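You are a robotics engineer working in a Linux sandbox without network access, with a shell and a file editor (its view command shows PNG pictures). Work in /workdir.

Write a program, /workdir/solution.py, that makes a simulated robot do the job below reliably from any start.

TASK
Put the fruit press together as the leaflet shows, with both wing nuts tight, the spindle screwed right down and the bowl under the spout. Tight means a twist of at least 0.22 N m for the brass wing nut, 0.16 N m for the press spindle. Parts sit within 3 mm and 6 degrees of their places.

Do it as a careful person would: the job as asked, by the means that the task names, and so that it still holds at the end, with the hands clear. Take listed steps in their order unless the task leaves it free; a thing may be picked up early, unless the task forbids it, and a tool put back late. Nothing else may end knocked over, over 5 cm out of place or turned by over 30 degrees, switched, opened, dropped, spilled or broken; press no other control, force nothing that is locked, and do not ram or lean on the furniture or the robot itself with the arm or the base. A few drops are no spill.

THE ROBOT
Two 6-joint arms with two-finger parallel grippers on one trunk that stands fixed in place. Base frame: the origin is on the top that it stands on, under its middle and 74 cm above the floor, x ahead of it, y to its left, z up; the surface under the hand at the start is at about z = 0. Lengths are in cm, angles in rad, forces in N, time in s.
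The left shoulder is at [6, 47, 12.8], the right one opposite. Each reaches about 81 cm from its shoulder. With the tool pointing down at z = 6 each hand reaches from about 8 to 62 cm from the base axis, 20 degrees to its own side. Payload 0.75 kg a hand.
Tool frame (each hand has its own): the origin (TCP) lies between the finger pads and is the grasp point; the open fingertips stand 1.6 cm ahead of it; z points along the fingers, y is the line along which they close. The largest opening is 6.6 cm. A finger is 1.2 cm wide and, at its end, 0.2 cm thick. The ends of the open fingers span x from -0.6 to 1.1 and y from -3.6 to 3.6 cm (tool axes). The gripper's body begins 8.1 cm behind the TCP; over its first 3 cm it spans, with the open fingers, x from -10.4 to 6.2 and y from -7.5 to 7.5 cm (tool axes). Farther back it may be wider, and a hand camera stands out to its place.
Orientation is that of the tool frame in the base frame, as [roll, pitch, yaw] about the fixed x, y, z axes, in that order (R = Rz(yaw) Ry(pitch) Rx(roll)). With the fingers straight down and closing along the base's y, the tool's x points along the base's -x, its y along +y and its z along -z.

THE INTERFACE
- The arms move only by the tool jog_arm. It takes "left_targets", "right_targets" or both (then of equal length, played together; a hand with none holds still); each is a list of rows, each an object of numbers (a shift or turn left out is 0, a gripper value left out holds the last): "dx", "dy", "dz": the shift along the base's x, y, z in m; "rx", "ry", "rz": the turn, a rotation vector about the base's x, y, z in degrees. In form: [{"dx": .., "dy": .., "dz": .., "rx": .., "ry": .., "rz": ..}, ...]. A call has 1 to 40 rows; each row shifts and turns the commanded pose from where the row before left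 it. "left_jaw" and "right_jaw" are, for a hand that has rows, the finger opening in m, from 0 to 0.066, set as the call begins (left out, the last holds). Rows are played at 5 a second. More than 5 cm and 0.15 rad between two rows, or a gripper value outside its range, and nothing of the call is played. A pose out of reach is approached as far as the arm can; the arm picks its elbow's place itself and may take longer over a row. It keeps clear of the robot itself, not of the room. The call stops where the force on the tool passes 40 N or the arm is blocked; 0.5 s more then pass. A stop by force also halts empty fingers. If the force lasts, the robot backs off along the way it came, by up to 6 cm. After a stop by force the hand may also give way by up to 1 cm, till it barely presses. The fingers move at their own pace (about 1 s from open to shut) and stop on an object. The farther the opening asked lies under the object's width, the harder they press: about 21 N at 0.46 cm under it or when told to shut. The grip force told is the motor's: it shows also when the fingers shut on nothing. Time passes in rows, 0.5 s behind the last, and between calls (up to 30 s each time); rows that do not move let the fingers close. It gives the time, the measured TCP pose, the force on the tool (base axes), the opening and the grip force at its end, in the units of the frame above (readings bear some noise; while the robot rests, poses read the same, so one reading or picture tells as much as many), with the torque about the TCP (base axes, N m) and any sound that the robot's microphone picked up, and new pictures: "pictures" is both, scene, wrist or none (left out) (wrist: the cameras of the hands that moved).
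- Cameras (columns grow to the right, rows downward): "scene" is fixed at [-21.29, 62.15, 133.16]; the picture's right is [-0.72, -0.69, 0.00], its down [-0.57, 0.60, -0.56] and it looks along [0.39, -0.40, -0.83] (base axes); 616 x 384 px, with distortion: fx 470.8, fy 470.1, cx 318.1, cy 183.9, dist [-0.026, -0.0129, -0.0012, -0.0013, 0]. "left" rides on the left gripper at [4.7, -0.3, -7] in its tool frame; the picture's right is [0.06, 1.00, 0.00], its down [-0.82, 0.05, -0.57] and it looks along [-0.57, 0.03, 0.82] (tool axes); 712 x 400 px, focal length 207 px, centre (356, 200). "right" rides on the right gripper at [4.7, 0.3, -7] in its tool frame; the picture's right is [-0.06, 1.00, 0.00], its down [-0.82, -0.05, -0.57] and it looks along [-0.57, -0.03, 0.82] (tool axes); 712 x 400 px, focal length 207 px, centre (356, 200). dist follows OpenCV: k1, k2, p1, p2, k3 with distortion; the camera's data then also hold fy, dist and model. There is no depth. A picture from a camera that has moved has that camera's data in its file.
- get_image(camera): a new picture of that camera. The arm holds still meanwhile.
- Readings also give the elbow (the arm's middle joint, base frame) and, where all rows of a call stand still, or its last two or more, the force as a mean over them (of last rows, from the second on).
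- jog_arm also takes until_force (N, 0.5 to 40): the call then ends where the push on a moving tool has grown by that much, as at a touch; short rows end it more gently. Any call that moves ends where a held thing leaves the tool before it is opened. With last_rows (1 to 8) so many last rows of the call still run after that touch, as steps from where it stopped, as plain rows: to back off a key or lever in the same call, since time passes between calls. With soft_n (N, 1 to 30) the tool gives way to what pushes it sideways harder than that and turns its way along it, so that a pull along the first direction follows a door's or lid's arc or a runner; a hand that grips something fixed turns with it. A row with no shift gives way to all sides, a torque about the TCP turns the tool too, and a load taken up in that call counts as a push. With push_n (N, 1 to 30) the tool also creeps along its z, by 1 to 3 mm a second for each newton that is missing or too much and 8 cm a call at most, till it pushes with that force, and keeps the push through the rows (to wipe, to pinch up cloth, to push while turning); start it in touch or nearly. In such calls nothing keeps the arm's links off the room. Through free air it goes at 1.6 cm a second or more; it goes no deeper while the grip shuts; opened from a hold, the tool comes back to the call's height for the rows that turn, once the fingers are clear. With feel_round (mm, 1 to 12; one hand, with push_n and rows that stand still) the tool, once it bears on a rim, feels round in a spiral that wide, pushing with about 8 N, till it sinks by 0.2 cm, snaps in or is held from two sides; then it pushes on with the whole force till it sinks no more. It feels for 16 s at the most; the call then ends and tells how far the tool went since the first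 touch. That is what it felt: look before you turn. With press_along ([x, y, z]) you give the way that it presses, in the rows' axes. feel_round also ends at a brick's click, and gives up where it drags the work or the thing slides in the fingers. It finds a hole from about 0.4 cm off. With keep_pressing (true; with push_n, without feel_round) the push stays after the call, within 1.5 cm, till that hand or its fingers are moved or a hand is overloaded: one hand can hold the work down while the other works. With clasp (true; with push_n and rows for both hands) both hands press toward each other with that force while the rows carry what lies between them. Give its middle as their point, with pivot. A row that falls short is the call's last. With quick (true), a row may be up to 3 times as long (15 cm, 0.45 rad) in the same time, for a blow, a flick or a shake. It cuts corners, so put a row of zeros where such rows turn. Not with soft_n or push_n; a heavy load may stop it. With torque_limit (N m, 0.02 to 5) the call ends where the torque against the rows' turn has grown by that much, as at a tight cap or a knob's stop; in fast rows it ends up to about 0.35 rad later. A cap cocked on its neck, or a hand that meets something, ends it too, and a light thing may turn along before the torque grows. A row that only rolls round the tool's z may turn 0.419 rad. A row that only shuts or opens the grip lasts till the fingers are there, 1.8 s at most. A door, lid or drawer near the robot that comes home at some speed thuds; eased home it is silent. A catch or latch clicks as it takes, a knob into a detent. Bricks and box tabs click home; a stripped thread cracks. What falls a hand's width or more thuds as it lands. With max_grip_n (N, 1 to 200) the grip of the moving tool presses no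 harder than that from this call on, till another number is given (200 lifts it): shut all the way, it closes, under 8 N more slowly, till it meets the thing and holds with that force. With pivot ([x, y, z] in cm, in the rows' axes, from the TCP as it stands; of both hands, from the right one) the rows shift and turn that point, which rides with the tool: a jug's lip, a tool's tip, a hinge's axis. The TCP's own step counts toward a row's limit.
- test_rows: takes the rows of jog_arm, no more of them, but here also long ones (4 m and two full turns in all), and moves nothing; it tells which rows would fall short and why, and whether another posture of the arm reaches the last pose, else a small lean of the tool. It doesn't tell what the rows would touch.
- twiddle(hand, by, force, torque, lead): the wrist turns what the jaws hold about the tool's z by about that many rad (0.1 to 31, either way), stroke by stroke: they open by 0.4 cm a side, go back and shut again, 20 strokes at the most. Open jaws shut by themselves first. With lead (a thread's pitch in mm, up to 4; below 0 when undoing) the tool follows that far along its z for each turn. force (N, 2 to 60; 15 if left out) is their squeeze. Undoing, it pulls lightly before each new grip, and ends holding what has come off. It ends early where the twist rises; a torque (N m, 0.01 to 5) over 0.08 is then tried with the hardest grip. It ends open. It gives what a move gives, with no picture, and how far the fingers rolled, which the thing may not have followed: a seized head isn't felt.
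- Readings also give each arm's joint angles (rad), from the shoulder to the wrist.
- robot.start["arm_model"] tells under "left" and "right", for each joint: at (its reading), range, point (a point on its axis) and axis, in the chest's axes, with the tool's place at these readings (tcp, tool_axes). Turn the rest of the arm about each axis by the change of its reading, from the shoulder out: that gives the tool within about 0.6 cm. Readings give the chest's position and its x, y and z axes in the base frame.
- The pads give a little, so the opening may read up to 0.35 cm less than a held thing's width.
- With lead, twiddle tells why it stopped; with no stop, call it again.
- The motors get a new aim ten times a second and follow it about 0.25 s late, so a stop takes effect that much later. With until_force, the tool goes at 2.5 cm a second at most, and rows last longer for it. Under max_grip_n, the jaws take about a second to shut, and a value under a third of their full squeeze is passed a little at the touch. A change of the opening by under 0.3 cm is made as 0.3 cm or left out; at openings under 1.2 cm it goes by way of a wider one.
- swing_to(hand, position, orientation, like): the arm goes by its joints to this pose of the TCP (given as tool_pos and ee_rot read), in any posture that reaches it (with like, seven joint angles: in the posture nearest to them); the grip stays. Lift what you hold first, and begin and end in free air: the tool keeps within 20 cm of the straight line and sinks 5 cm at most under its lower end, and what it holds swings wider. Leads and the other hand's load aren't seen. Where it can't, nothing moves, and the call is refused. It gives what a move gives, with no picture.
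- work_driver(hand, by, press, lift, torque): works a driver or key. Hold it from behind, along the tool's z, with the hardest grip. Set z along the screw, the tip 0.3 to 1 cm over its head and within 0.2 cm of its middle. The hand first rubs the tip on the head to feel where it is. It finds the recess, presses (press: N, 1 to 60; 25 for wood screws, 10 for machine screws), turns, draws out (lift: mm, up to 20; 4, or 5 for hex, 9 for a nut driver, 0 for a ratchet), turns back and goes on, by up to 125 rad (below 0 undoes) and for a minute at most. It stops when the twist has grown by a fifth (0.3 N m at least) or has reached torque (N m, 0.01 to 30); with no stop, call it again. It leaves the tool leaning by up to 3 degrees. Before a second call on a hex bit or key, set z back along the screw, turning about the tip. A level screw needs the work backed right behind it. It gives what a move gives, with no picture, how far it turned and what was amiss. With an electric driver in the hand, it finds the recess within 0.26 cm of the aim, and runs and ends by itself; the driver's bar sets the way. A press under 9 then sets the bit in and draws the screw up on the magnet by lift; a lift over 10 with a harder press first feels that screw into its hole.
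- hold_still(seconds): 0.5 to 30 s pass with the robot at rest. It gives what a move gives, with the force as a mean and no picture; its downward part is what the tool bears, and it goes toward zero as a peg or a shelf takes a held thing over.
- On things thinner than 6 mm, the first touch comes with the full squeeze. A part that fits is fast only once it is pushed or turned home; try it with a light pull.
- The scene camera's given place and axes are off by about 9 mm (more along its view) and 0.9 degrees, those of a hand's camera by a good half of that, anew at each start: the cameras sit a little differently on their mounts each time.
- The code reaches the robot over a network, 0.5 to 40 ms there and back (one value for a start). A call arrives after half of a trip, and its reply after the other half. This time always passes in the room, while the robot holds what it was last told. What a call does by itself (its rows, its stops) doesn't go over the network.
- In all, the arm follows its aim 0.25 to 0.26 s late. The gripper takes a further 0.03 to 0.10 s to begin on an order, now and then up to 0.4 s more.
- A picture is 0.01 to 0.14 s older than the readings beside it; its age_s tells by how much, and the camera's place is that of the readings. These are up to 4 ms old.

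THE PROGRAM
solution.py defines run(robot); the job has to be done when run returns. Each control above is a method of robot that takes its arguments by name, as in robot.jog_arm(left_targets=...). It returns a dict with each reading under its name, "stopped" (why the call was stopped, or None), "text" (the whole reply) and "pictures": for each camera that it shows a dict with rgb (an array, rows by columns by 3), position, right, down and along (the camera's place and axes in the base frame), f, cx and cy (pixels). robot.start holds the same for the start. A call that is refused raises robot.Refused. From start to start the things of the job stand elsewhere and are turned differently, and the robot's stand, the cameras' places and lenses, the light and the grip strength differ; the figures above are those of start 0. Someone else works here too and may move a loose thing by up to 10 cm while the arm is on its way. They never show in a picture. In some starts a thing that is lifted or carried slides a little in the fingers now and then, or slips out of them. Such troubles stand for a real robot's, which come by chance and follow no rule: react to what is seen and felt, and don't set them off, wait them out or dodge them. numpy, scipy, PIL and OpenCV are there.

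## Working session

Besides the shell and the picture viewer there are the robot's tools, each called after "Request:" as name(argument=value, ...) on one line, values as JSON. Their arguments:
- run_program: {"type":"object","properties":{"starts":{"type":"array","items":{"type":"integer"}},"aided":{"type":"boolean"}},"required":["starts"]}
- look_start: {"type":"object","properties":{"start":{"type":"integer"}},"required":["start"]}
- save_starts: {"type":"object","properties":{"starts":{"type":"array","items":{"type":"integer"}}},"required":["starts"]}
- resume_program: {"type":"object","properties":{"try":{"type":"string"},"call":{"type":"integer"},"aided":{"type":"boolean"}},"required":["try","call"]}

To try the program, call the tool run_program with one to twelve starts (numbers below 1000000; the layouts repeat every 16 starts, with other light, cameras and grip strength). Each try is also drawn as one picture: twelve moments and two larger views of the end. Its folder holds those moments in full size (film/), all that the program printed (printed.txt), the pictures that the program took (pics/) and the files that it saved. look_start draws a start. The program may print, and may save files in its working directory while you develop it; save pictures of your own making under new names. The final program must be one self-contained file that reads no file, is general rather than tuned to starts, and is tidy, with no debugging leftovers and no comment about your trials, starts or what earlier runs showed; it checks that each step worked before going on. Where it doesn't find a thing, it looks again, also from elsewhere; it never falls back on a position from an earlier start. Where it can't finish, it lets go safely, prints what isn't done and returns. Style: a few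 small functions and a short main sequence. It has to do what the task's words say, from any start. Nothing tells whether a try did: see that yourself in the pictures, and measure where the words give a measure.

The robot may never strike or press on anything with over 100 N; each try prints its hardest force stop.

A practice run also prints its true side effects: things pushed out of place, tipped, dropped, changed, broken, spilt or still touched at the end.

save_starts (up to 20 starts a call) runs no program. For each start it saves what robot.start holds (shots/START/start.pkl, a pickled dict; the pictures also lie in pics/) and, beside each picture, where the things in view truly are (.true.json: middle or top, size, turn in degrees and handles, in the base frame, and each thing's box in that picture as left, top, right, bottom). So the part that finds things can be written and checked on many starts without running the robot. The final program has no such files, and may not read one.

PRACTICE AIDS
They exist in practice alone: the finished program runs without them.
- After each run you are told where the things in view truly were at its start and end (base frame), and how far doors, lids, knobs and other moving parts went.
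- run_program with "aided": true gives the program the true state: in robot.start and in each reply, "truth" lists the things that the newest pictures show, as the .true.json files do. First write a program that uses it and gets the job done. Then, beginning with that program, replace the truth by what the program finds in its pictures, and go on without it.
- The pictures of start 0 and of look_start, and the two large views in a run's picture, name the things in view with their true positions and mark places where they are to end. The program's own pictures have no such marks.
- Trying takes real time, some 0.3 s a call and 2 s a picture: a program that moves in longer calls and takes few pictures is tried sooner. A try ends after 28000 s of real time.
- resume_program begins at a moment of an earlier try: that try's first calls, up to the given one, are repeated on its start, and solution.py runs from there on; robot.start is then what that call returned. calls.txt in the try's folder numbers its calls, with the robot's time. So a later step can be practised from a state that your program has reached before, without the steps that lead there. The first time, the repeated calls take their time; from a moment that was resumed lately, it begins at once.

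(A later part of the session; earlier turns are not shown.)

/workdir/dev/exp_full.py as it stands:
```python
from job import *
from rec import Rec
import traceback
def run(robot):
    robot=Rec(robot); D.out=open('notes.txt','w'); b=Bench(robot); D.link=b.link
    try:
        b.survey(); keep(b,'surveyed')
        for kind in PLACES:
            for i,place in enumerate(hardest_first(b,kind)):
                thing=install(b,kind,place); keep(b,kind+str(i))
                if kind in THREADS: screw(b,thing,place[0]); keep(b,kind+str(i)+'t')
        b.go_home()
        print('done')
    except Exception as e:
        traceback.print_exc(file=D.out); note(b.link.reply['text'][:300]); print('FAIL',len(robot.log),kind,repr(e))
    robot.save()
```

```bash
cd /workdir; wc -l dev/*.py; cat solution.py; ls runs | tail -20
```

```text
    10 dev/a1.py
    22 dev/a2.py
     7 dev/a3.py
    11 dev/a4.py
   226 dev/arm.py
    78 dev/ba.py
    19 dev/c1.py
    39 dev/c2.py
    19 dev/c3.py
     9 dev/data.py
    39 dev/dbg.py
    50 dev/dims.py
    22 dev/e1.py
    25 dev/e2.py
    21 dev/exp.py
    16 dev/exp_full.py
    21 dev/exp_rows.py
   306 dev/eye.py
    11 dev/f0.py
    27 dev/f1.py
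    20 dev/f2.py
    13 dev/f3.py
    18 dev/h1.py
   288 dev/hands.py
    22 dev/j1.py
    14 dev/j2.py
   198 dev/job.py
    31 dev/k1.py
    17 dev/k2.py
    40 dev/lab.py
     7 dev/lg.py
     9 dev/m1.py
    26 dev/m2.py
    23 dev/m3.py
    60 dev/models0.py
    24 dev/old.py
   103 dev/parts.py
   183 dev/plan.py
    44 dev/r1.py
    12 dev/rec.py
    19 dev/rep.py
    18 dev/s1.py
     8 dev/sh.py
   202 dev/sight.py
    20 dev/t1.py
    10 dev/t10.py
    16 dev/t11.py
    18 dev/t2.py
     7 dev/t3.py
    18 dev/t4.py
    15 dev/t5.py
    11 dev/t6.py
    29 dev/t7.py
    20 dev/t8.py
     9 dev/t9.py
    26 dev/vw.py
  2576 total
import sys; sys.path.insert(0,'/workdir/dev')
from exp_full import run
024_start3
024_start4
024_start5
025_start0
025_start1
025_start2
025_start3
025_start4
025_start5
026_start0
026_start1
027_start4
028_start4
029_start4
030_start4
031_start10
031_start6
031_start7
031_start8
031_start9
```

```bash
cd /workdir/dev; cat eye.py parts.py arm.py
```

```text
import cv2
import numpy as np
from scipy.spatial.transform import Rotation

# ---------------------------------------------------------------- poses (4 x 4, cm)


def pose(p=(0, 0, 0), R=None):
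    T = np.eye(4)
    T[:3, 3] = p
    if R is not None:
        T[:3, :3] = R
    return T


def turn(axis, deg):
    return pose(R=Rotation.from_euler(axis, deg, degrees=True).as_matrix())


def at(x=0.0, y=0.0, z=0.0, yaw=0.0):
    return pose((x, y, z)) @ turn('z', yaw)


def inv(T):
    return pose(-T[:3, :3].T @ T[:3, 3], T[:3, :3].T)


def put(T, pts):
    return np.asarray(pts, float) @ T[:3, :3].T + T[:3, 3]


def nudge(d):
    """The pose of a small step: three shifts and a rotation vector."""
    return pose(d[:3], Rotation.from_rotvec(d[3:]).as_matrix())


def step_of(T):
    return np.r_[T[:3, 3], Rotation.from_matrix(T[:3, :3]).as_rotvec()]


def unit(v):
    return v / (np.linalg.norm(v, axis=-1, keepdims=True) + 1e-12)


def yaw_of(T):
    return np.degrees(np.arctan2(T[1, 0], T[0, 0]))


# ---------------------------------------------------------------- shapes: convex solids and their edges

ANY, RED, WOOD, BROWN, BLACK, STEEL, BRASS, CLAY, GREEN = range(9)


def ngon(r, n, z, phase=0.0):
    a = np.radians(phase) + np.arange(n) * 2 * np.pi / n
    return np.c_[r * np.cos(a), r * np.sin(a), np.full(n, float(z))]


def solid(low, high, stuff, T=None, smooth=False, hollow=False, body=True, rims=(1, 1), seams=True):
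    """The frustum between two polygons. A hollow one is the wall of a hole."""
    low, high = (put(np.eye(4) if T is None else T, p) for p in (low, high))
    n, nxt = len(low), np.roll(np.arange(len(low)), -1)
    side = unit(np.cross(low[nxt] + high[nxt] - low - high, high + high[nxt] - low - low[nxt]))
    up = unit(np.cross(high, high[nxt]).sum(0))
    down = -unit(np.cross(low, low[nxt]).sum(0))
    planes = np.r_[np.c_[side, (side * low).sum(1)], [[*up, up @ high[0]], [*down, down @ low[0]]]]
    side = -side if hollow else side
    groups = [(rims[0], low, low[nxt], side, np.tile(down, (n, 1)), 1),
              (rims[1], high, high[nxt], side, np.tile(up, (n, 1)), 1),
              (seams, low[nxt], high[nxt], side, side[nxt], not smooth)]
    edges = [np.c_[a, b, f, g, np.full(n, sharp), np.full(n, stuff)] for on, a, b, f, g, sharp in groups if on]
    return [dict(edges=np.vstack(edges + [np.zeros((0, 14))]), stuff=stuff, corners=np.r_[low, high],
                 planes=planes if body and not hollow else None)]


def box(sx, sy, z0, z1, stuff, T=None, **kw):
    c = np.array([[1, -1], [1, 1], [-1, 1], [-1, -1]]) * [sx / 2, sy / 2]
    return solid(np.c_[c, [z0] * 4], np.c_[c, [z1] * 4], stuff, T, **kw)


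def rod(r0, r1, z0, z1, stuff, T=None, n=24, **kw):
    return solid(ngon(r0, n, z0), ngon(r1, n, z1), stuff, T, smooth=True, **kw)


def ring(r_in, r_out, z0, z1, stuff, n=24, phase=0.0, T=None, smooth=True, rims=(1, 1)):
    i0, i1, o0, o1 = (ngon(r, n, z, phase) for r in (r_in, r_out) for z in (z0, z1))
    parts = solid(o0, o1, stuff, T, smooth, body=False, rims=rims)
    parts += solid(i0, i1, stuff, T, hollow=True, seams=False, rims=rims)
    for k in range(n):
        low, high = ([i[k - 1], o[k - 1], o[k], i[k]] for i, o in ((i0, o0), (i1, o1)))
        parts += solid(low, high, stuff, T, rims=(0, 0), seams=False)
    return parts


class Shape:
    def __init__(self, parts):
        self.edges = np.vstack([p['edges'] for p in parts])
        self.corners = np.vstack([p['corners'] for p in parts])
        self.solids = [p for p in parts if p['planes'] is not None]
        self.planes = np.tile([0.0, 0, 0, 1], (len(self.solids), max(len(p['planes']) for p in self.solids), 1))
        for row, p in zip(self.planes, self.solids):
            row[:len(p['planes'])] = p['planes']
        self.stuff = np.array([p['stuff'] for p in self.solids])
        self.centres = np.array([(p['corners'].min(0) + p['corners'].max(0)) / 2 for p in self.solids])
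        self.radii = np.array([np.linalg.norm(p['corners'] - c, axis=1).max()
                               for p, c in zip(self.solids, self.centres)])

    def cast(self, eye, rays):
        """Distance and stuff of the first solid along each unit ray."""
        far, stuff = np.full(len(rays), 1e3), np.zeros(len(rays), int)
        to = self.centres - eye
        along = rays @ to.T
        i, k = np.nonzero(((to * to).sum(1) - along ** 2 < self.radii ** 2) & (along > -self.radii))
        slope = np.einsum('pkj,pj->pk', self.planes[k, :, :3], rays[i])
        t = (self.planes[:, :, 3] - self.planes[:, :, :3] @ eye)[k] / np.where(abs(slope) < 1e-9, 1e-9, slope)
        enter = np.where(slope < -1e-9, t, 0).max(1, initial=0)
        hit = enter < np.where(slope < -1e-9, 1e3, t).min(1, initial=1e3)
        order = np.argsort(-enter[hit])
        far[i[hit][order]], stuff[i[hit][order]] = enter[hit][order], self.stuff[k[hit][order]]
        return far, stuff


# ---------------------------------------------------------------- pictures

TINTS = [  # stuff, weight, mean and spread of the tint against the table's
    (RED, 1, (1.55, 0.1, -1.0), (0.3, 0.11, 0.6)),
    (WOOD, 1, (0.42, -0.3, -0.1), (0.06, 0.08, 0.35)),
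    (WOOD, 0.4, (0.54, -0.5, -1.1), (0.08, 0.12, 0.5)),
    (BROWN, 1, (0.7, -0.36, -0.8), (0.09, 0.14, 0.5)),
    (BROWN, 0.3, (0.52, -0.1, -0.4), (0.1, 0.1, 0.3)),
    (BLACK, 1, (0.16, 0.14, -1.7), (0.08, 0.1, 0.55)),
    (STEEL, 0.7, (0.17, 0.1, -0.2), (0.08, 0.12, 0.55)),
    (BRASS, 0.7, (0.44, -0.7, -0.7), (0.13, 0.25, 0.75)),
    (CLAY, 0.7, (0.65, -0.25, -0.2), (0.22, 0.2, 0.45)),
    (GREEN, 2, (0.0, 0.0, -0.1), (0.05, 0.06, 0.4))]
TINT_LOW, TINT_STEP = np.array([-0.4, -1.6, -3.0]), np.array([0.035, 0.035, 0.065])


def chance_table():
    tint = np.moveaxis(np.mgrid[:64, :64, :64], 0, -1) * TINT_STEP + TINT_LOW
    like = np.zeros((64, 64, 64, 9))
    for stuff, weight, mean, spread in TINTS:
        like[..., stuff] += weight / np.prod(spread) * (1 + (((tint - mean) / spread) ** 2).sum(-1) / 8) ** -5.5
    return (255 * (like / like.max(-1, keepdims=True)) ** 0.6).astype(np.uint8)


CHANCES = chance_table()


class View:
    """A picture with the pose T of its camera (right, down, along) in the base frame."""

    def __init__(self, picture):
        self.rgb = cv2.GaussianBlur(np.asarray(picture['rgb'], np.float32), (0, 0), 0.6)
        axes = Rotation.from_matrix(np.array([picture[k] for k in ('right', 'down', 'along')], float).T)
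        self.T = pose(picture['position'], axes.as_matrix())
        self.f = np.array([picture['f'], picture.get('fy', picture['f'])])
        self.c = np.array([picture['cx'], picture['cy']]) - 0.5
        self.dist = picture.get('dist', (0, 0))[:2]
        self.size = np.array(self.rgb.shape[1::-1])
        self.blind = np.zeros(self.rgb.shape[:2], np.uint8)
        self.stuff = None

    def tints(self):
        """Red and blue against green, and brightness, all as logarithms."""
        log = np.log(self.rgb + 8)
        return np.stack([log[..., 0] - log[..., 1], log[..., 2] - log[..., 1], log.mean(-1)], -1)

    def paint(self, green):
        """Give each pixel its chances (0 to 255) of being each stuff, by its tint against the table's."""
        cell = np.clip(np.rint((self.tints() - green - TINT_LOW) / TINT_STEP), 0, 63).astype(int)
        self.stuff = CHANCES[cell[..., 0], cell[..., 1], cell[..., 2]]

    def chance(self, uv, stuff=slice(None)):
        u, v = np.moveaxis(np.clip(np.rint(uv), 0, self.size - 1).astype(int), -1, 0)
        return self.stuff[v, u, stuff] / np.float32(255)

    def pixels(self, pts):
        """Where points of the base frame show; far outside if they lie behind the camera."""
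        p = put(inv(self.T), pts)
        xy = np.clip(p[..., :2] / np.maximum(p[..., 2:], 1e-3), -50, 50)
        r2 = np.minimum((xy * xy).sum(-1, keepdims=True), 1.5)
        return xy * (1 + self.dist[0] * r2 + self.dist[1] * r2 * r2) * self.f + self.c

    def rays(self, uv):
        xy = (uv - self.c) / self.f
        r2 = (xy * xy).sum(-1, keepdims=True)
        xy = xy / (1 + self.dist[0] * r2 + self.dist[1] * r2 * r2)
        return unit(np.concatenate([xy, np.ones_like(r2)], -1)) @ self.T[:3, :3].T

    def shows(self, uv, margin=3):
        inside = ((uv >= margin) & (uv <= self.size - 1 - margin)).all(-1)
        u, v = np.moveaxis(np.clip(np.rint(uv), 0, self.size - 1).astype(int), -1, 0)
        return inside & (self.blind[v, u] == 0)

    def cast(self, bodies, rays):
        far, stuff = np.full(len(rays), 1e3), np.zeros(len(rays), int)
        for shape, T in bodies:
            d, s = shape.cast(put(inv(T), self.T[:3, 3]), rays @ T[:3, :3])
            stuff, far = np.where(d < far, s, stuff), np.minimum(d, far)
        return far, stuff


def sample(image, uv):
    maps = uv.reshape(len(uv), -1, 2).astype(np.float32)
    out = cv2.remap(image, maps[..., 0], maps[..., 1], cv2.INTER_LINEAR, borderMode=cv2.BORDER_REPLICATE)
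    return out.reshape(uv.shape[:-1] + image.shape[2:])


def outline(view, shape, T, others=(), gap=4.0):
    """Points on the edges of a shape that the view should show, with the stuff on both their sides."""
    eye = put(inv(T), view.T[:3, 3])
    e = shape.edges
    a, b = e[:, 0:3], e[:, 3:6]
    front = [((eye - a) * e[:, k:k + 3]).sum(1) > 0 for k in (6, 9)]
    index = np.nonzero(np.where(e[:, 12] > 0, front[0] | front[1], front[0] ^ front[1]))[0]
    span = np.linalg.norm(np.cross(unit(a - eye), unit(b - eye))[index], axis=1) * view.f[0]
    count = np.where(span > 1.5, np.ceil(span / gap), 0).astype(int)
    share = (np.arange(count.sum()) - np.repeat(count.cumsum() - count, count) + 0.5) / np.repeat(count, count)
    index = np.repeat(index, count)
    near, far = (np.linalg.norm(end - eye, axis=1)[index] for end in (a, b))
    share = share * near / (share * near + (1 - share) * far)
    local = a[index] + share[:, None] * (b - a)[index]
    pts = put(T, local)
    uv = view.pixels(pts)
    bodies = [(shape, T), *others]
    keep = np.nonzero(view.shows(uv))[0]
    to = pts[keep] - view.T[:3, 3]
    keep = keep[view.cast(bodies, unit(to))[0] > np.linalg.norm(to, axis=1) - 0.08]
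    index, share, local, pts, uv = (x[keep] for x in (index, share, local, pts, uv))
    along = unit(view.pixels(pts + 0.01 * unit((b - a)[index]) @ T[:3, :3].T) - uv)
    normal = along[:, ::-1] * [1, -1]
    sides = view.cast(bodies, view.rays(np.r_[uv - 1.2 * normal, uv + 1.2 * normal]))[1].reshape(2, -1).T
    return dict(index=index, share=share, local=local, uv=uv, normal=normal, sides=sides,
                own=e[index, 13].astype(int))


def find_edges(view, line, reach):
    """For each outline point, the offsets along its normal and the merits of the three likeliest edges."""
    steps = np.arange(-reach - 3, reach + 4.0)
    uv = line['uv'][:, None] + steps[None, :, None] * line['normal'][:, None]
    along = line['normal'][:, None, ::-1] * [1, -1]
    colour = sum(sample(view.rgb, uv + k * along) for k in (-1.2, 0, 1.2)) / 3
    slope = np.linalg.norm(colour[:, 2:] - colour[:, :-2], axis=2)[:, 1:-1]
    left, mid, right = slope[:, :-2], slope[:, 1:-1], slope[:, 2:]
    offset = steps[3:-3] + 0.5 * (left - right) / np.minimum(left + right - 2 * mid, -1e-6)
    contrast = (mid / (np.linalg.norm(colour[:, 3:-3], axis=2) + 60)) ** 2
    merit = contrast / (contrast + 0.1 ** 2) * (mid > left) * (mid >= right) * view.shows(uv[:, 3:-3])
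    merit = merit * agreement(view, line, uv)
    best = np.argsort(-merit, axis=1)[:, :3]
    merit = np.take_along_axis(merit, best, 1)
    return np.where(merit > 0, np.take_along_axis(offset, best, 1), 0), merit


def match(offset, merit, moved, blur):
    """The weighted misfit of each outline point, which has moved along its normal since the search."""
    miss = offset - moved[:, None]
    like = merit * np.exp(-0.5 * (miss / blur) ** 2)
    total = like.sum(1)
    return (like * miss).sum(1) / (total + 1e-9), total / (total + 0.25)


def agreement(view, line, uv):
    """How well the colours on both sides of each candidate edge suit the stuff that should lie there."""
    chance = np.ones((len(uv), uv.shape[1] - 6))
    for stuff, beside in zip(line['sides'].T, (uv[:, 1:-5], uv[:, 5:-1])):
        known = stuff[:, None] != ANY
        p = view.chance(beside, np.where(stuff == ANY, line['own'], stuff)[:, None])
        chance *= np.where(known, 0.2 + 0.8 * np.sqrt(p), 1 - 0.6 * p)
    return chance


def adjust(terms, x, sigma, reaches, centre=0.0):
    """Fit the numbers x to the pictures' edges, held to centre by their spread sigma.

    terms(x) lists (view, camera pose, shape, its pose, other bodies). Returns x, and for each term the count of
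    outline points and of those that found an edge."""
    x, sigma = np.array(x, float), np.asarray(sigma, float)
    for reach in reaches:
        now = terms(x)
        nearby = [terms(x + 1e-3 * sigma * e) for e in np.eye(len(x))]
        found, tally = [], np.zeros((len(now), 2))
        for k, (view, camera, shape, T, others) in enumerate(now):
            view.T = camera
            line = outline(view, shape, T, others)
            if len(line['uv']) < 4:
                continue
            pts = put(T, line['local'])
            pull = np.stack([((view.pixels(pts + 1e-3 * e) - line['uv']) * line['normal']).sum(1)
                             for e in np.eye(3)], 1) / 1e-3 @ T[:3, :3]
            steps = np.array([inv(T) @ camera @ inv(n[k][1]) @ n[k][3] for n in nearby])
            steps = np.c_[steps[:, :3, 3], (steps[:, [2, 0, 1], [1, 2, 0]] - steps[:, [1, 2, 0], [2, 0, 1]]) / 2]
            found.append((k, np.c_[pull, np.cross(line['local'], pull)] @ steps.T / 1e-3, *find_edges(view, line, reach)))
        step, blur = np.zeros(len(x)), max(0.8, reach / 3)
        for _ in range(6):
            H, g = np.eye(len(x)), (centre - x) / sigma - step
            for k, J, offset, merit in found:
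                miss, weight = match(offset, merit, J @ step, blur)
                tally[k] = len(weight), weight.sum()
                weight = weight / blur ** 2 / (1 + len(weight) / 300)
                H, g = H + J.T @ (J * weight[:, None]), g + J.T @ (weight * miss)
            step += np.linalg.solve(H, g)
        x += step * sigma
    for view, camera, *_ in terms(x):
        view.T = camera
    return x, tally
from eye import *

# ---------------------------------------------------------------- the parts, each standing on its own origin

BOARD, FLOOR, POCKET_TOP, POCKET_RING = 1.32, 6.4, 7.76, 6.81
POST, SHOULDER, STUD_TOP, MAT = 11.81, 16.51, 19.24, -12.78
OCTAGON = 1 / np.cos(np.pi / 8)


def press_solids():
    s = box(26.33, 27.76, 0, BOARD, BROWN, at(-3.255))
    s += rod(3.03, 3.03, 1.2, BOARD + 0.02, WOOD, at(MAT), n=32, rims=(0, 1))
    s += ring(8.69, 9.22, FLOOR, 7.4, RED, n=32, rims=(0, 1)) + rod(9.19, 9.22, 5.55, FLOOR, RED, n=32, rims=(1, 0))
    s += box(2.71, 2.18, 5.65, 5.9, RED, at(-10.245))
    for side in (-1, 1):
        for k in range(8):
< truncated lines 323-325 >
..., pocket @ at(0, side * 2.42))
        post = at(0, side * POST)
        s += rod(0.8, 0.8, 3, SHOULDER, STEEL, post) + rod(0.36, 0.36, SHOULDER, STUD_TOP, STEEL, post, 16, rims=(0, 1))
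        s += rod(1.35, 1.47, BOARD, 2, RED, post, rims=(1, 0)) + rod(1.47, 0.95, 2, 3, RED, post, rims=(0, 0))
        s += box(2, 2.5, 6.2, 6.44, RED, at(0, side * 10.15)) + box(2.71, 0.35, 5.9, 6.94, RED, at(-10.245, side * 1.01))
        for x in (-15.03, 8.52):
            s += rod(0.47, 0.47, 1.2, 1.54, STEEL, at(x, side * 12.49), 12, rims=(0, 1), seams=False)
    return s


def bore(r, z0, z1, stuff, T=None, n=12):
    return rod(r, r, z0, z1 + 0.01, stuff, T, n, hollow=True, rims=(0, 1), seams=False)


def both(make):
    return make(np.eye(4)) + make(turn('z', 180))


WING = np.array([[0.86, 0.21], [2.23, 1.09], [2.23, 2.08], [1.41, 2.08], [0.86, 1.19]])
SLOTS = [at(x, y, 0.6) for x in (-6, -2, 2, 6) for y in (-3.3, 3.3)]
SOLIDS = dict(
    press=press_solids(),
    grid=box(10.6, 1.38, 0.69, 1.56, WOOD) + both(lambda T: box(6.97, 1.38, 0.69, 1.56, WOOD, T @ at(0, 3.41))
                                                  + box(1.16, 8.8, 0, 0.69, WOOD, T @ at(2.41))),
    plate=rod(5.8, 5.8, 0, 1.17, WOOD, n=40) + rod(1.57, 1.57, 1.17, 3.8, RED),
    block=box(4.47, 4.47, 0.04, 2.38, BROWN),
    stave=box(1.2, 4.4, 0.12, 7.88, WOOD),
    hoop=ring(6.7 * OCTAGON, 7.85 * OCTAGON, 1.4, 1.7, BLACK, 8, 22.5, smooth=False)
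    + ring(7.5 * OCTAGON, 7.85 * OCTAGON, 0, 1.4, BLACK, 8, 22.5, smooth=False, rims=(1, 0)),
    beam=box(27, 3, 0, 1.35, RED) + rod(1.45, 1.45, 1.35, 2.2, BRASS) + bore(0.89, 1.35, 2.2, BRASS, n=24)
    + both(lambda T: bore(0.46, 0, 1.35, RED, T @ at(POST))),
    nut=rod(0.92, 0.92, 0, 1.17, BRASS, n=20) + bore(0.43, 0, 1.17, BRASS)
    + both(lambda T: solid(np.c_[WING, [-0.25] * 5], np.c_[WING, [0.25] * 5], BRASS, T @ turn('x', 90))),
    spindle=rod(0.7, 0.7, 0, 4.95, STEEL, n=16, rims=(1, 0)) + rod(1.1, 1.1, 4.95, 7, STEEL)
    + rod(1.1, 0.9, 7, 7.2, STEEL, rims=(0, 1)) + rod(0.6, 0.6, -4.2, 4.2, BLACK, at(z=6.2) @ turn('y', 90), 16),
    bowl=rod(2.03, 2.63, 0, 0.87, CLAY, rims=(1, 0)) + rod(2.63, 2.77, 0.87, 1.98, CLAY, rims=(0, 0))
    + rod(2.77, 2.8, 1.98, 3.3, CLAY, rims=(0, 1)) + rod(2.51, 2.51, 3, 3.31, STEEL, rims=(0, 1), seams=False),
    rack=box(17, 13.25, 0, 2.2, WOOD),
    stand=box(6, 6, 0, 3, WOOD) + box(1.6, 1.6, 0, 3.01, WOOD, hollow=True, rims=(0, 1), seams=False))
SOLIDS['leaflet'] = sum((box(18 - k / 2, 43, 0, k + 1, STEEL, at(9 + k / 4)) for k in range(27)), [])
SOLIDS['page'] = box(0.05, 42, 0, 29.7, STEEL, turn('y', 27))
SOLIDS['mast'] = rod(5, 5, 0, 150, BLACK, n=12) + both(lambda T: rod(9, 9, 0, 16, BLACK, at(4) @ T @ at(0, 47), 12))
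SOLIDS['sheet'] = box(18, 42, 0, 0.3, STEEL, at(9))
SOLIDS['staves'] = SOLIDS['rack'] + sum((box(1.2, 4.4, 1.6, 8, WOOD, T) for T in SLOTS), [])
SHAPES = {name: Shape(solids) for name, solids in SOLIDS.items()}
TABLE = (Shape(box(400, 400, -1, 0, GREEN)), np.eye(4))


def seats(period, x=0.0, y=0.0, z=0.0, yaw=0.0):
    return [at(x, y, z, yaw + turned) for turned in range(0, 360, period)]


PLACES = dict(  # in the order of the leaflet: for each part its like poses in the press's frame
    grid=[seats(180, z=FLOOR, yaw=90)], plate=[seats(15, z=8)], block=[seats(90, z=11.8)],
    stave=[[at(yaw=22.5 + 45 * k) @ T for T in seats(180, POCKET_RING, z=FLOOR)] for k in range(8)],
    hoop=[seats(45, z=13, yaw=22.5)], beam=[seats(180, z=SHOULDER, yaw=90)],
    nut=[seats(15, y=side * POST, z=18.65) for side in (-1, 1)], spindle=[seats(15, z=18.3)],
    bowl=[seats(15, MAT, z=BOARD)])

FINGER_TIP = np.array([[0.85, 0.02, 1.54], [0.85, 0.06, 1.54], [-0.29, 0.06, 1.54], [-0.29, 0.02, 1.54]])
FINGER_ROOT = np.array([[1.84, 0.42, -3], [1.84, 1.83, -3], [-1.77, 1.88, -3], [-1.77, 0.42, -3]])


def fingers(width):
    sections = [[((s + [0, width / 2, 0]) * [1, side, 1])[::side] for s in (FINGER_ROOT, FINGER_TIP)] for side in (1, -1)]
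    return Shape(sum((solid(root, tip, BLACK, rims=(0, 1)) for root, tip in sections), []))


class Thing:
    def __init__(self, kind, T):
        self.kind, self.shape, self.T = kind, SHAPES[kind], T
        self.placed = False

    @property
    def body(self):
        return self.shape, self.T

    @property
    def middle(self):
        return put(self.T, (self.shape.corners.min(0) + self.shape.corners.max(0)) / 2)

    def covers(self, p):
        """Whether a point lies over or under this thing's bulk."""
        hull = cv2.convexHull(put(self.T, self.shape.corners)[:, :2].astype(np.float32))
        return cv2.pointPolygonTest(hull, (float(p[0]), float(p[1])), True) > -0.4
import copy
from parts import *

# ---------------------------------------------------------------- the arms

DOWN = pose(R=np.diag([-1.0, 1, -1]))
UPPER, CRANK = np.hypot(5.955, 30), np.arctan2(5.955, 30)
FORE, HAND, REACH = 30.0, 19.97, 59.7
LOW, HIGH = np.array([-2.9, -1.3, 0.3, -2.4, 0.2, -2.95]), np.array([2.9, 1.17, 2.75, 2.4, 2.14, 2.95])
BAND = np.radians([0.28, 0.5, 0.45, 0.1, 0.06, 0.3])
CAL_SIGMA = np.r_[np.radians([0.7, 0.8, 0.8, 3.5, 3.5, 3.5]), 0.3, 0.3, 0.5, [0.006] * 3, 1, 1, 1, 0.01, 0.01]


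def spin(axis, a):
    """Turns about y (1) or z (2) by an array of angles."""
    T = np.tile(np.eye(4), np.shape(a) + (1, 1))
    i, j = (axis + 1) % 3, (axis + 2) % 3
    T[..., i, i] = T[..., j, j] = np.cos(a)
    T[..., j, i], T[..., i, j] = np.sin(a), -np.sin(a)
    return T


def aimed(p, yaw, tilt=0.0):
    """The tool at p with its camera facing yaw, the fingers leaning that way by tilt."""
    return at(*p, yaw) @ turn('y', -tilt) @ DOWN


def links(shoulder, q):
    """The frames of the upper arm, the forearm and the tool."""
    q = np.moveaxis(q, -1, 0)
    upper = pose(shoulder) @ spin(2, q[0]) @ spin(1, q[1])
    fore = upper @ at(5.955, 0, 30) @ spin(1, q[2])
    return upper, fore, fore @ at(z=FORE) @ spin(2, q[3]) @ spin(1, q[4]) @ spin(2, q[5]) @ at(z=HAND)


def joints(shoulder, T):
    """The joint angles for tool poses; the arm is straight where they lie too far."""
    w = np.moveaxis(T[..., :3, 3] - HAND * T[..., :3, 2] - shoulder, -1, 0)
    out = np.hypot(w[0], w[1])
    bend = np.arccos(np.clip((out ** 2 + w[2] ** 2 - UPPER ** 2 - FORE ** 2) / (2 * UPPER * FORE), -1, 1))
    waist = np.arctan2(w[1], w[0])
    lift = np.arctan2(out, w[2]) - np.arctan2(FORE * np.sin(bend), UPPER + FORE * np.cos(bend))
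    M = spin(1, -lift - bend) @ spin(2, -waist) @ T
    return np.stack([waist, lift - CRANK, bend + CRANK, np.arctan2(M[..., 1, 2], M[..., 0, 2]),
                     np.arccos(np.clip(M[..., 2, 2], -1, 1)), np.arctan2(M[..., 2, 1], -M[..., 2, 0])], -1)


def span(q):
    return np.sqrt(UPPER ** 2 + FORE ** 2 + 2 * UPPER * FORE * np.cos(q[..., 2] - CRANK))


def reachable(q, spare=0.0):
    return (q > LOW).all(-1) & (q < HIGH).all(-1) & (span(q) < REACH - spare)


class Mishap(Exception):
    """Something went otherwise than planned."""


class Link:
    """The robot with its newest reply."""

    def __init__(self, robot):
        self.robot, self.reply = robot, robot.start

    def call(self, control, **arguments):
        self.reply = getattr(self.robot, control)(**arguments)
        return self.reply


class Arm:
    """One arm. Its readings are corrected by cal: joint offsets, camera mount, base shift and sag."""

    def __init__(self, link, name):
        start = link.reply
        self.link, self.name, self.side = link, name, 1 if name == 'left' else -1
        self.shoulder = np.add(start['chest position'], start['arm_model'][name]['point'][1])
        self.mount = inv(self.reading()) @ View(start['pictures'][name]).T
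        self.cal, self.slack = np.zeros(len(CAL_SIGMA)), np.zeros(6)
        self.aim = pose(self.reading()[:3, 3]) @ DOWN
        self.held = self.grip = self.grasp = self.origin = None
        self.greens = []

    def reading(self):
        turned = Rotation.from_euler('xyz', self.link.reply[self.name + '_ee_rot'])
        return pose(self.link.reply[self.name + '_tool_pos'], turned.as_matrix())

    @property
    def q(self):
        return joints(self.shoulder, self.reading())

    @property
    def width(self):
        return self.link.reply[self.name + '_gripper_width']

    @property
    def holds(self):
        return self.width > 0.5

    @property
    def force(self):
        return np.array(self.link.reply[self.name + '_force'])

    @property
    def tool(self):
        return self.place(self.q)

    def error(self, q, cal):
        fore = np.sin(q[..., 1] + q[..., 2])
        sag = np.zeros(q.shape)
        sag[..., 1], sag[..., 2] = cal[15] * (np.sin(q[..., 1] + CRANK) + 0.7 * fore - 1), cal[16] * (fore - 1)
        return cal[:6] + sag

    def place(self, q, cal=None):
        """Where the tool truly is at these joint readings."""
        cal = self.cal if cal is None else cal
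        return links(self.shoulder + cal[12:15], q + self.error(q, cal))[2]

    def camera(self, q, cal=None):
        cal = self.cal if cal is None else cal
        return self.place(q, cal) @ self.mount @ nudge(cal[6:12])

    def solve(self, T):
        """The joint readings at which the tool is truly at T."""
        q = joints(self.shoulder + self.cal[12:15], T)
        return q - self.error(q, self.cal)

    def look(self):
        self.play([], pictures='wrist')
        return self.view()

    def view(self):
        """The picture of the newest reply."""
        view = View(self.link.reply['pictures'][self.name])
        view.arm, view.q, view.width = self, self.q, self.width
        tint = view.tints()[::4, ::4]
        table = (abs(tint[..., 0] + tint[..., 1] + 0.35) < 0.1) & (abs(tint[..., 0] + 0.11) < 0.17) & (tint[..., 2] > 4)
        if table.sum() > 500:
            self.greens.append(np.median(tint[table], 0))
        view.paint(np.median(self.greens or [(-0.11, -0.25, 4.9)], 0))
        self.mask(view)
        return view

    def mask(self, view):
        """Blind a view where the fingers show."""
        view.T, blind = self.mount @ nudge(self.cal[6:12]), np.zeros_like(view.blind)
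        bulge = np.array([[x, y, z] for x, z in ((1.9, -3), (-2.4, -5.3), (-2.6, -6.8)) for y in (0.5, 14)])
        for side in (-1, 1):
            for section in (FINGER_TIP, bulge):
                uv = view.pixels((np.r_[FINGER_ROOT, section] + [0, view.width / 2, 0]) * [1, side, 1])
                cv2.fillConvexPoly(blind, cv2.convexHull(np.rint(uv).astype(np.int32)), 1)
        view.T, view.blind = self.camera(view.q), cv2.dilate(blind, np.ones((7, 7), np.uint8))

    def play(self, path, hold=1, jaw=None, **options):
        """Run through joint readings, one a row, leading each joint by its friction's dead band."""
        slack, run, aims = self.slack, np.zeros(6), [self.q + self.slack]
        droop = np.clip(joints(self.shoulder, self.aim) - aims[0], -0.08, 0.08)
        for q, last in zip(path, [self.q, *path]):
            slack = np.clip(slack + 25 * (q - last), -BAND, BAND)
            run = np.where(run * (q - last) < 0, 0, run) + q - last
            aims.append(q + slack)
        poses = links(self.shoulder, np.array(aims) + droop)[2]
        rows = []
        for a, b in zip(poses, poses[1:]):
            shift, turned = b[:3, 3] - a[:3, 3], step_of(b @ inv(a))[3:]
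            n = int(max(np.linalg.norm(shift) / 4.9, np.linalg.norm(turned) / 0.148)) + 1
            rows += [dict(zip(('dx', 'dy', 'dz', 'rx', 'ry', 'rz'),
                              np.r_[shift / 100 / n, np.degrees(turned) / n].tolist()))] * n
        rows += [{}] * hold
        if jaw is not None:
            options[self.name + '_jaw'] = float(np.clip(jaw, 0, 6.6)) / 100
        for k in range(0, len(rows), 40):
            reply = self.link.call('jog_arm', **{self.name + '_targets': rows[k:k + 40]}, **options)
            if reply['stopped'] or 'out of reach' in reply['text']:
                self.slack, self.aim = slack, links(self.shoulder, self.q + slack + droop)[2]
                return reply['stopped'] or 'the arm fell short'
        self.slack = np.where(abs(run) > 1.5 * BAND, slack, np.clip(aims[-1] - self.q, -BAND, BAND))
        self.aim = poses[-1]

    def spaced(self, way, pace):
        """Points along a way in joint space, one a row, with a gentle start and end."""
        way = np.array(way)
        fine = np.vstack([np.linspace(a, b, 12, endpoint=False) for a, b in zip(way, way[1:])] + [way[-1:]])
        T = links(self.shoulder, fine)[2]
        turned = Rotation.from_matrix(T[1:, :3, :3] @ T[:-1, :3, :3].transpose(0, 2, 1)).magnitude()
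        length = np.r_[0, np.maximum(np.linalg.norm(np.diff(T[:, :3, 3], axis=0), axis=1) / pace,
                                     turned / min(0.13, 0.05 * pace)).cumsum()]
        n = int(length[-1]) + 1
        steps = np.minimum(1, 0.4 * np.minimum(np.arange(n + 2) + 1, n + 2 - np.arange(n + 2))) if n > 2 else np.ones(n)
        marks = steps.cumsum() / steps.sum() * length[-1]
        return np.array([np.interp(marks, length, column) for column in fine.T]).T

    def sweep(self, way, pace=4.0, **options):
        return self.play(self.spaced([self.q, *way], pace), **options)

    def line(self, T, start=None):
        """The joint readings along a straight line to T."""
        start = self.tool if start is None else start
        shift, turned = T[:3, 3] - start[:3, 3], step_of(T @ inv(start))[3:]
        n = int(max(np.linalg.norm(shift) / 0.7, np.linalg.norm(turned) / 0.08)) + 1
        return self.solve(np.array([pose(start[:3, 3] + s * shift, nudge(np.r_[0, 0, 0, s * turned])[:3, :3]
                                         @ start[:3, :3]) for s in np.linspace(0, 1, n + 1)[1:]]))

    def slide(self, T, pace=1.0, **options):
        return self.sweep(self.line(T), pace, **options)

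    def settle(self, T, point=(0, 0, 1.2), within=0.05, tries=4, lever=3):
        """Creep till a point of the tool is where T has it, sparing joints that would have to turn round.

        Returns how far it stays off. Where something is in the way, the arm isn't pushed on."""
        def miss(q):
            now = self.place(q)
            return np.r_[(put(T, point) - put(now, point)) * [1, 1, 0.3], step_of(T @ inv(now))[3:] * [3, 3, lever]]

        for _ in range(tries):
            q, wish = self.q, self.solve(T) - self.q
            if np.linalg.norm(miss(q)[:3]) < within and abs(wish).max() < 0.012 or np.linalg.norm(self.force) > 17:
                break
            free = (wish * self.slack > 0) | (abs(wish) > BAND)
            free[3:5] = True
            slopes = np.array([miss(q) - miss(q + 1e-4 * e) for e in np.eye(6)[free]]).T / 1e-4
            step = np.zeros(6)
            step[free] = np.linalg.solve(slopes.T @ slopes + np.eye(free.sum()), slopes.T @ miss(q))
            if self.play([q + step * ((step * self.slack > 0) | (abs(wish) > BAND) | (BAND < 0.002))], hold=2):
                break
        return np.linalg.norm(put(T, point) - put(self.tool, point))
```

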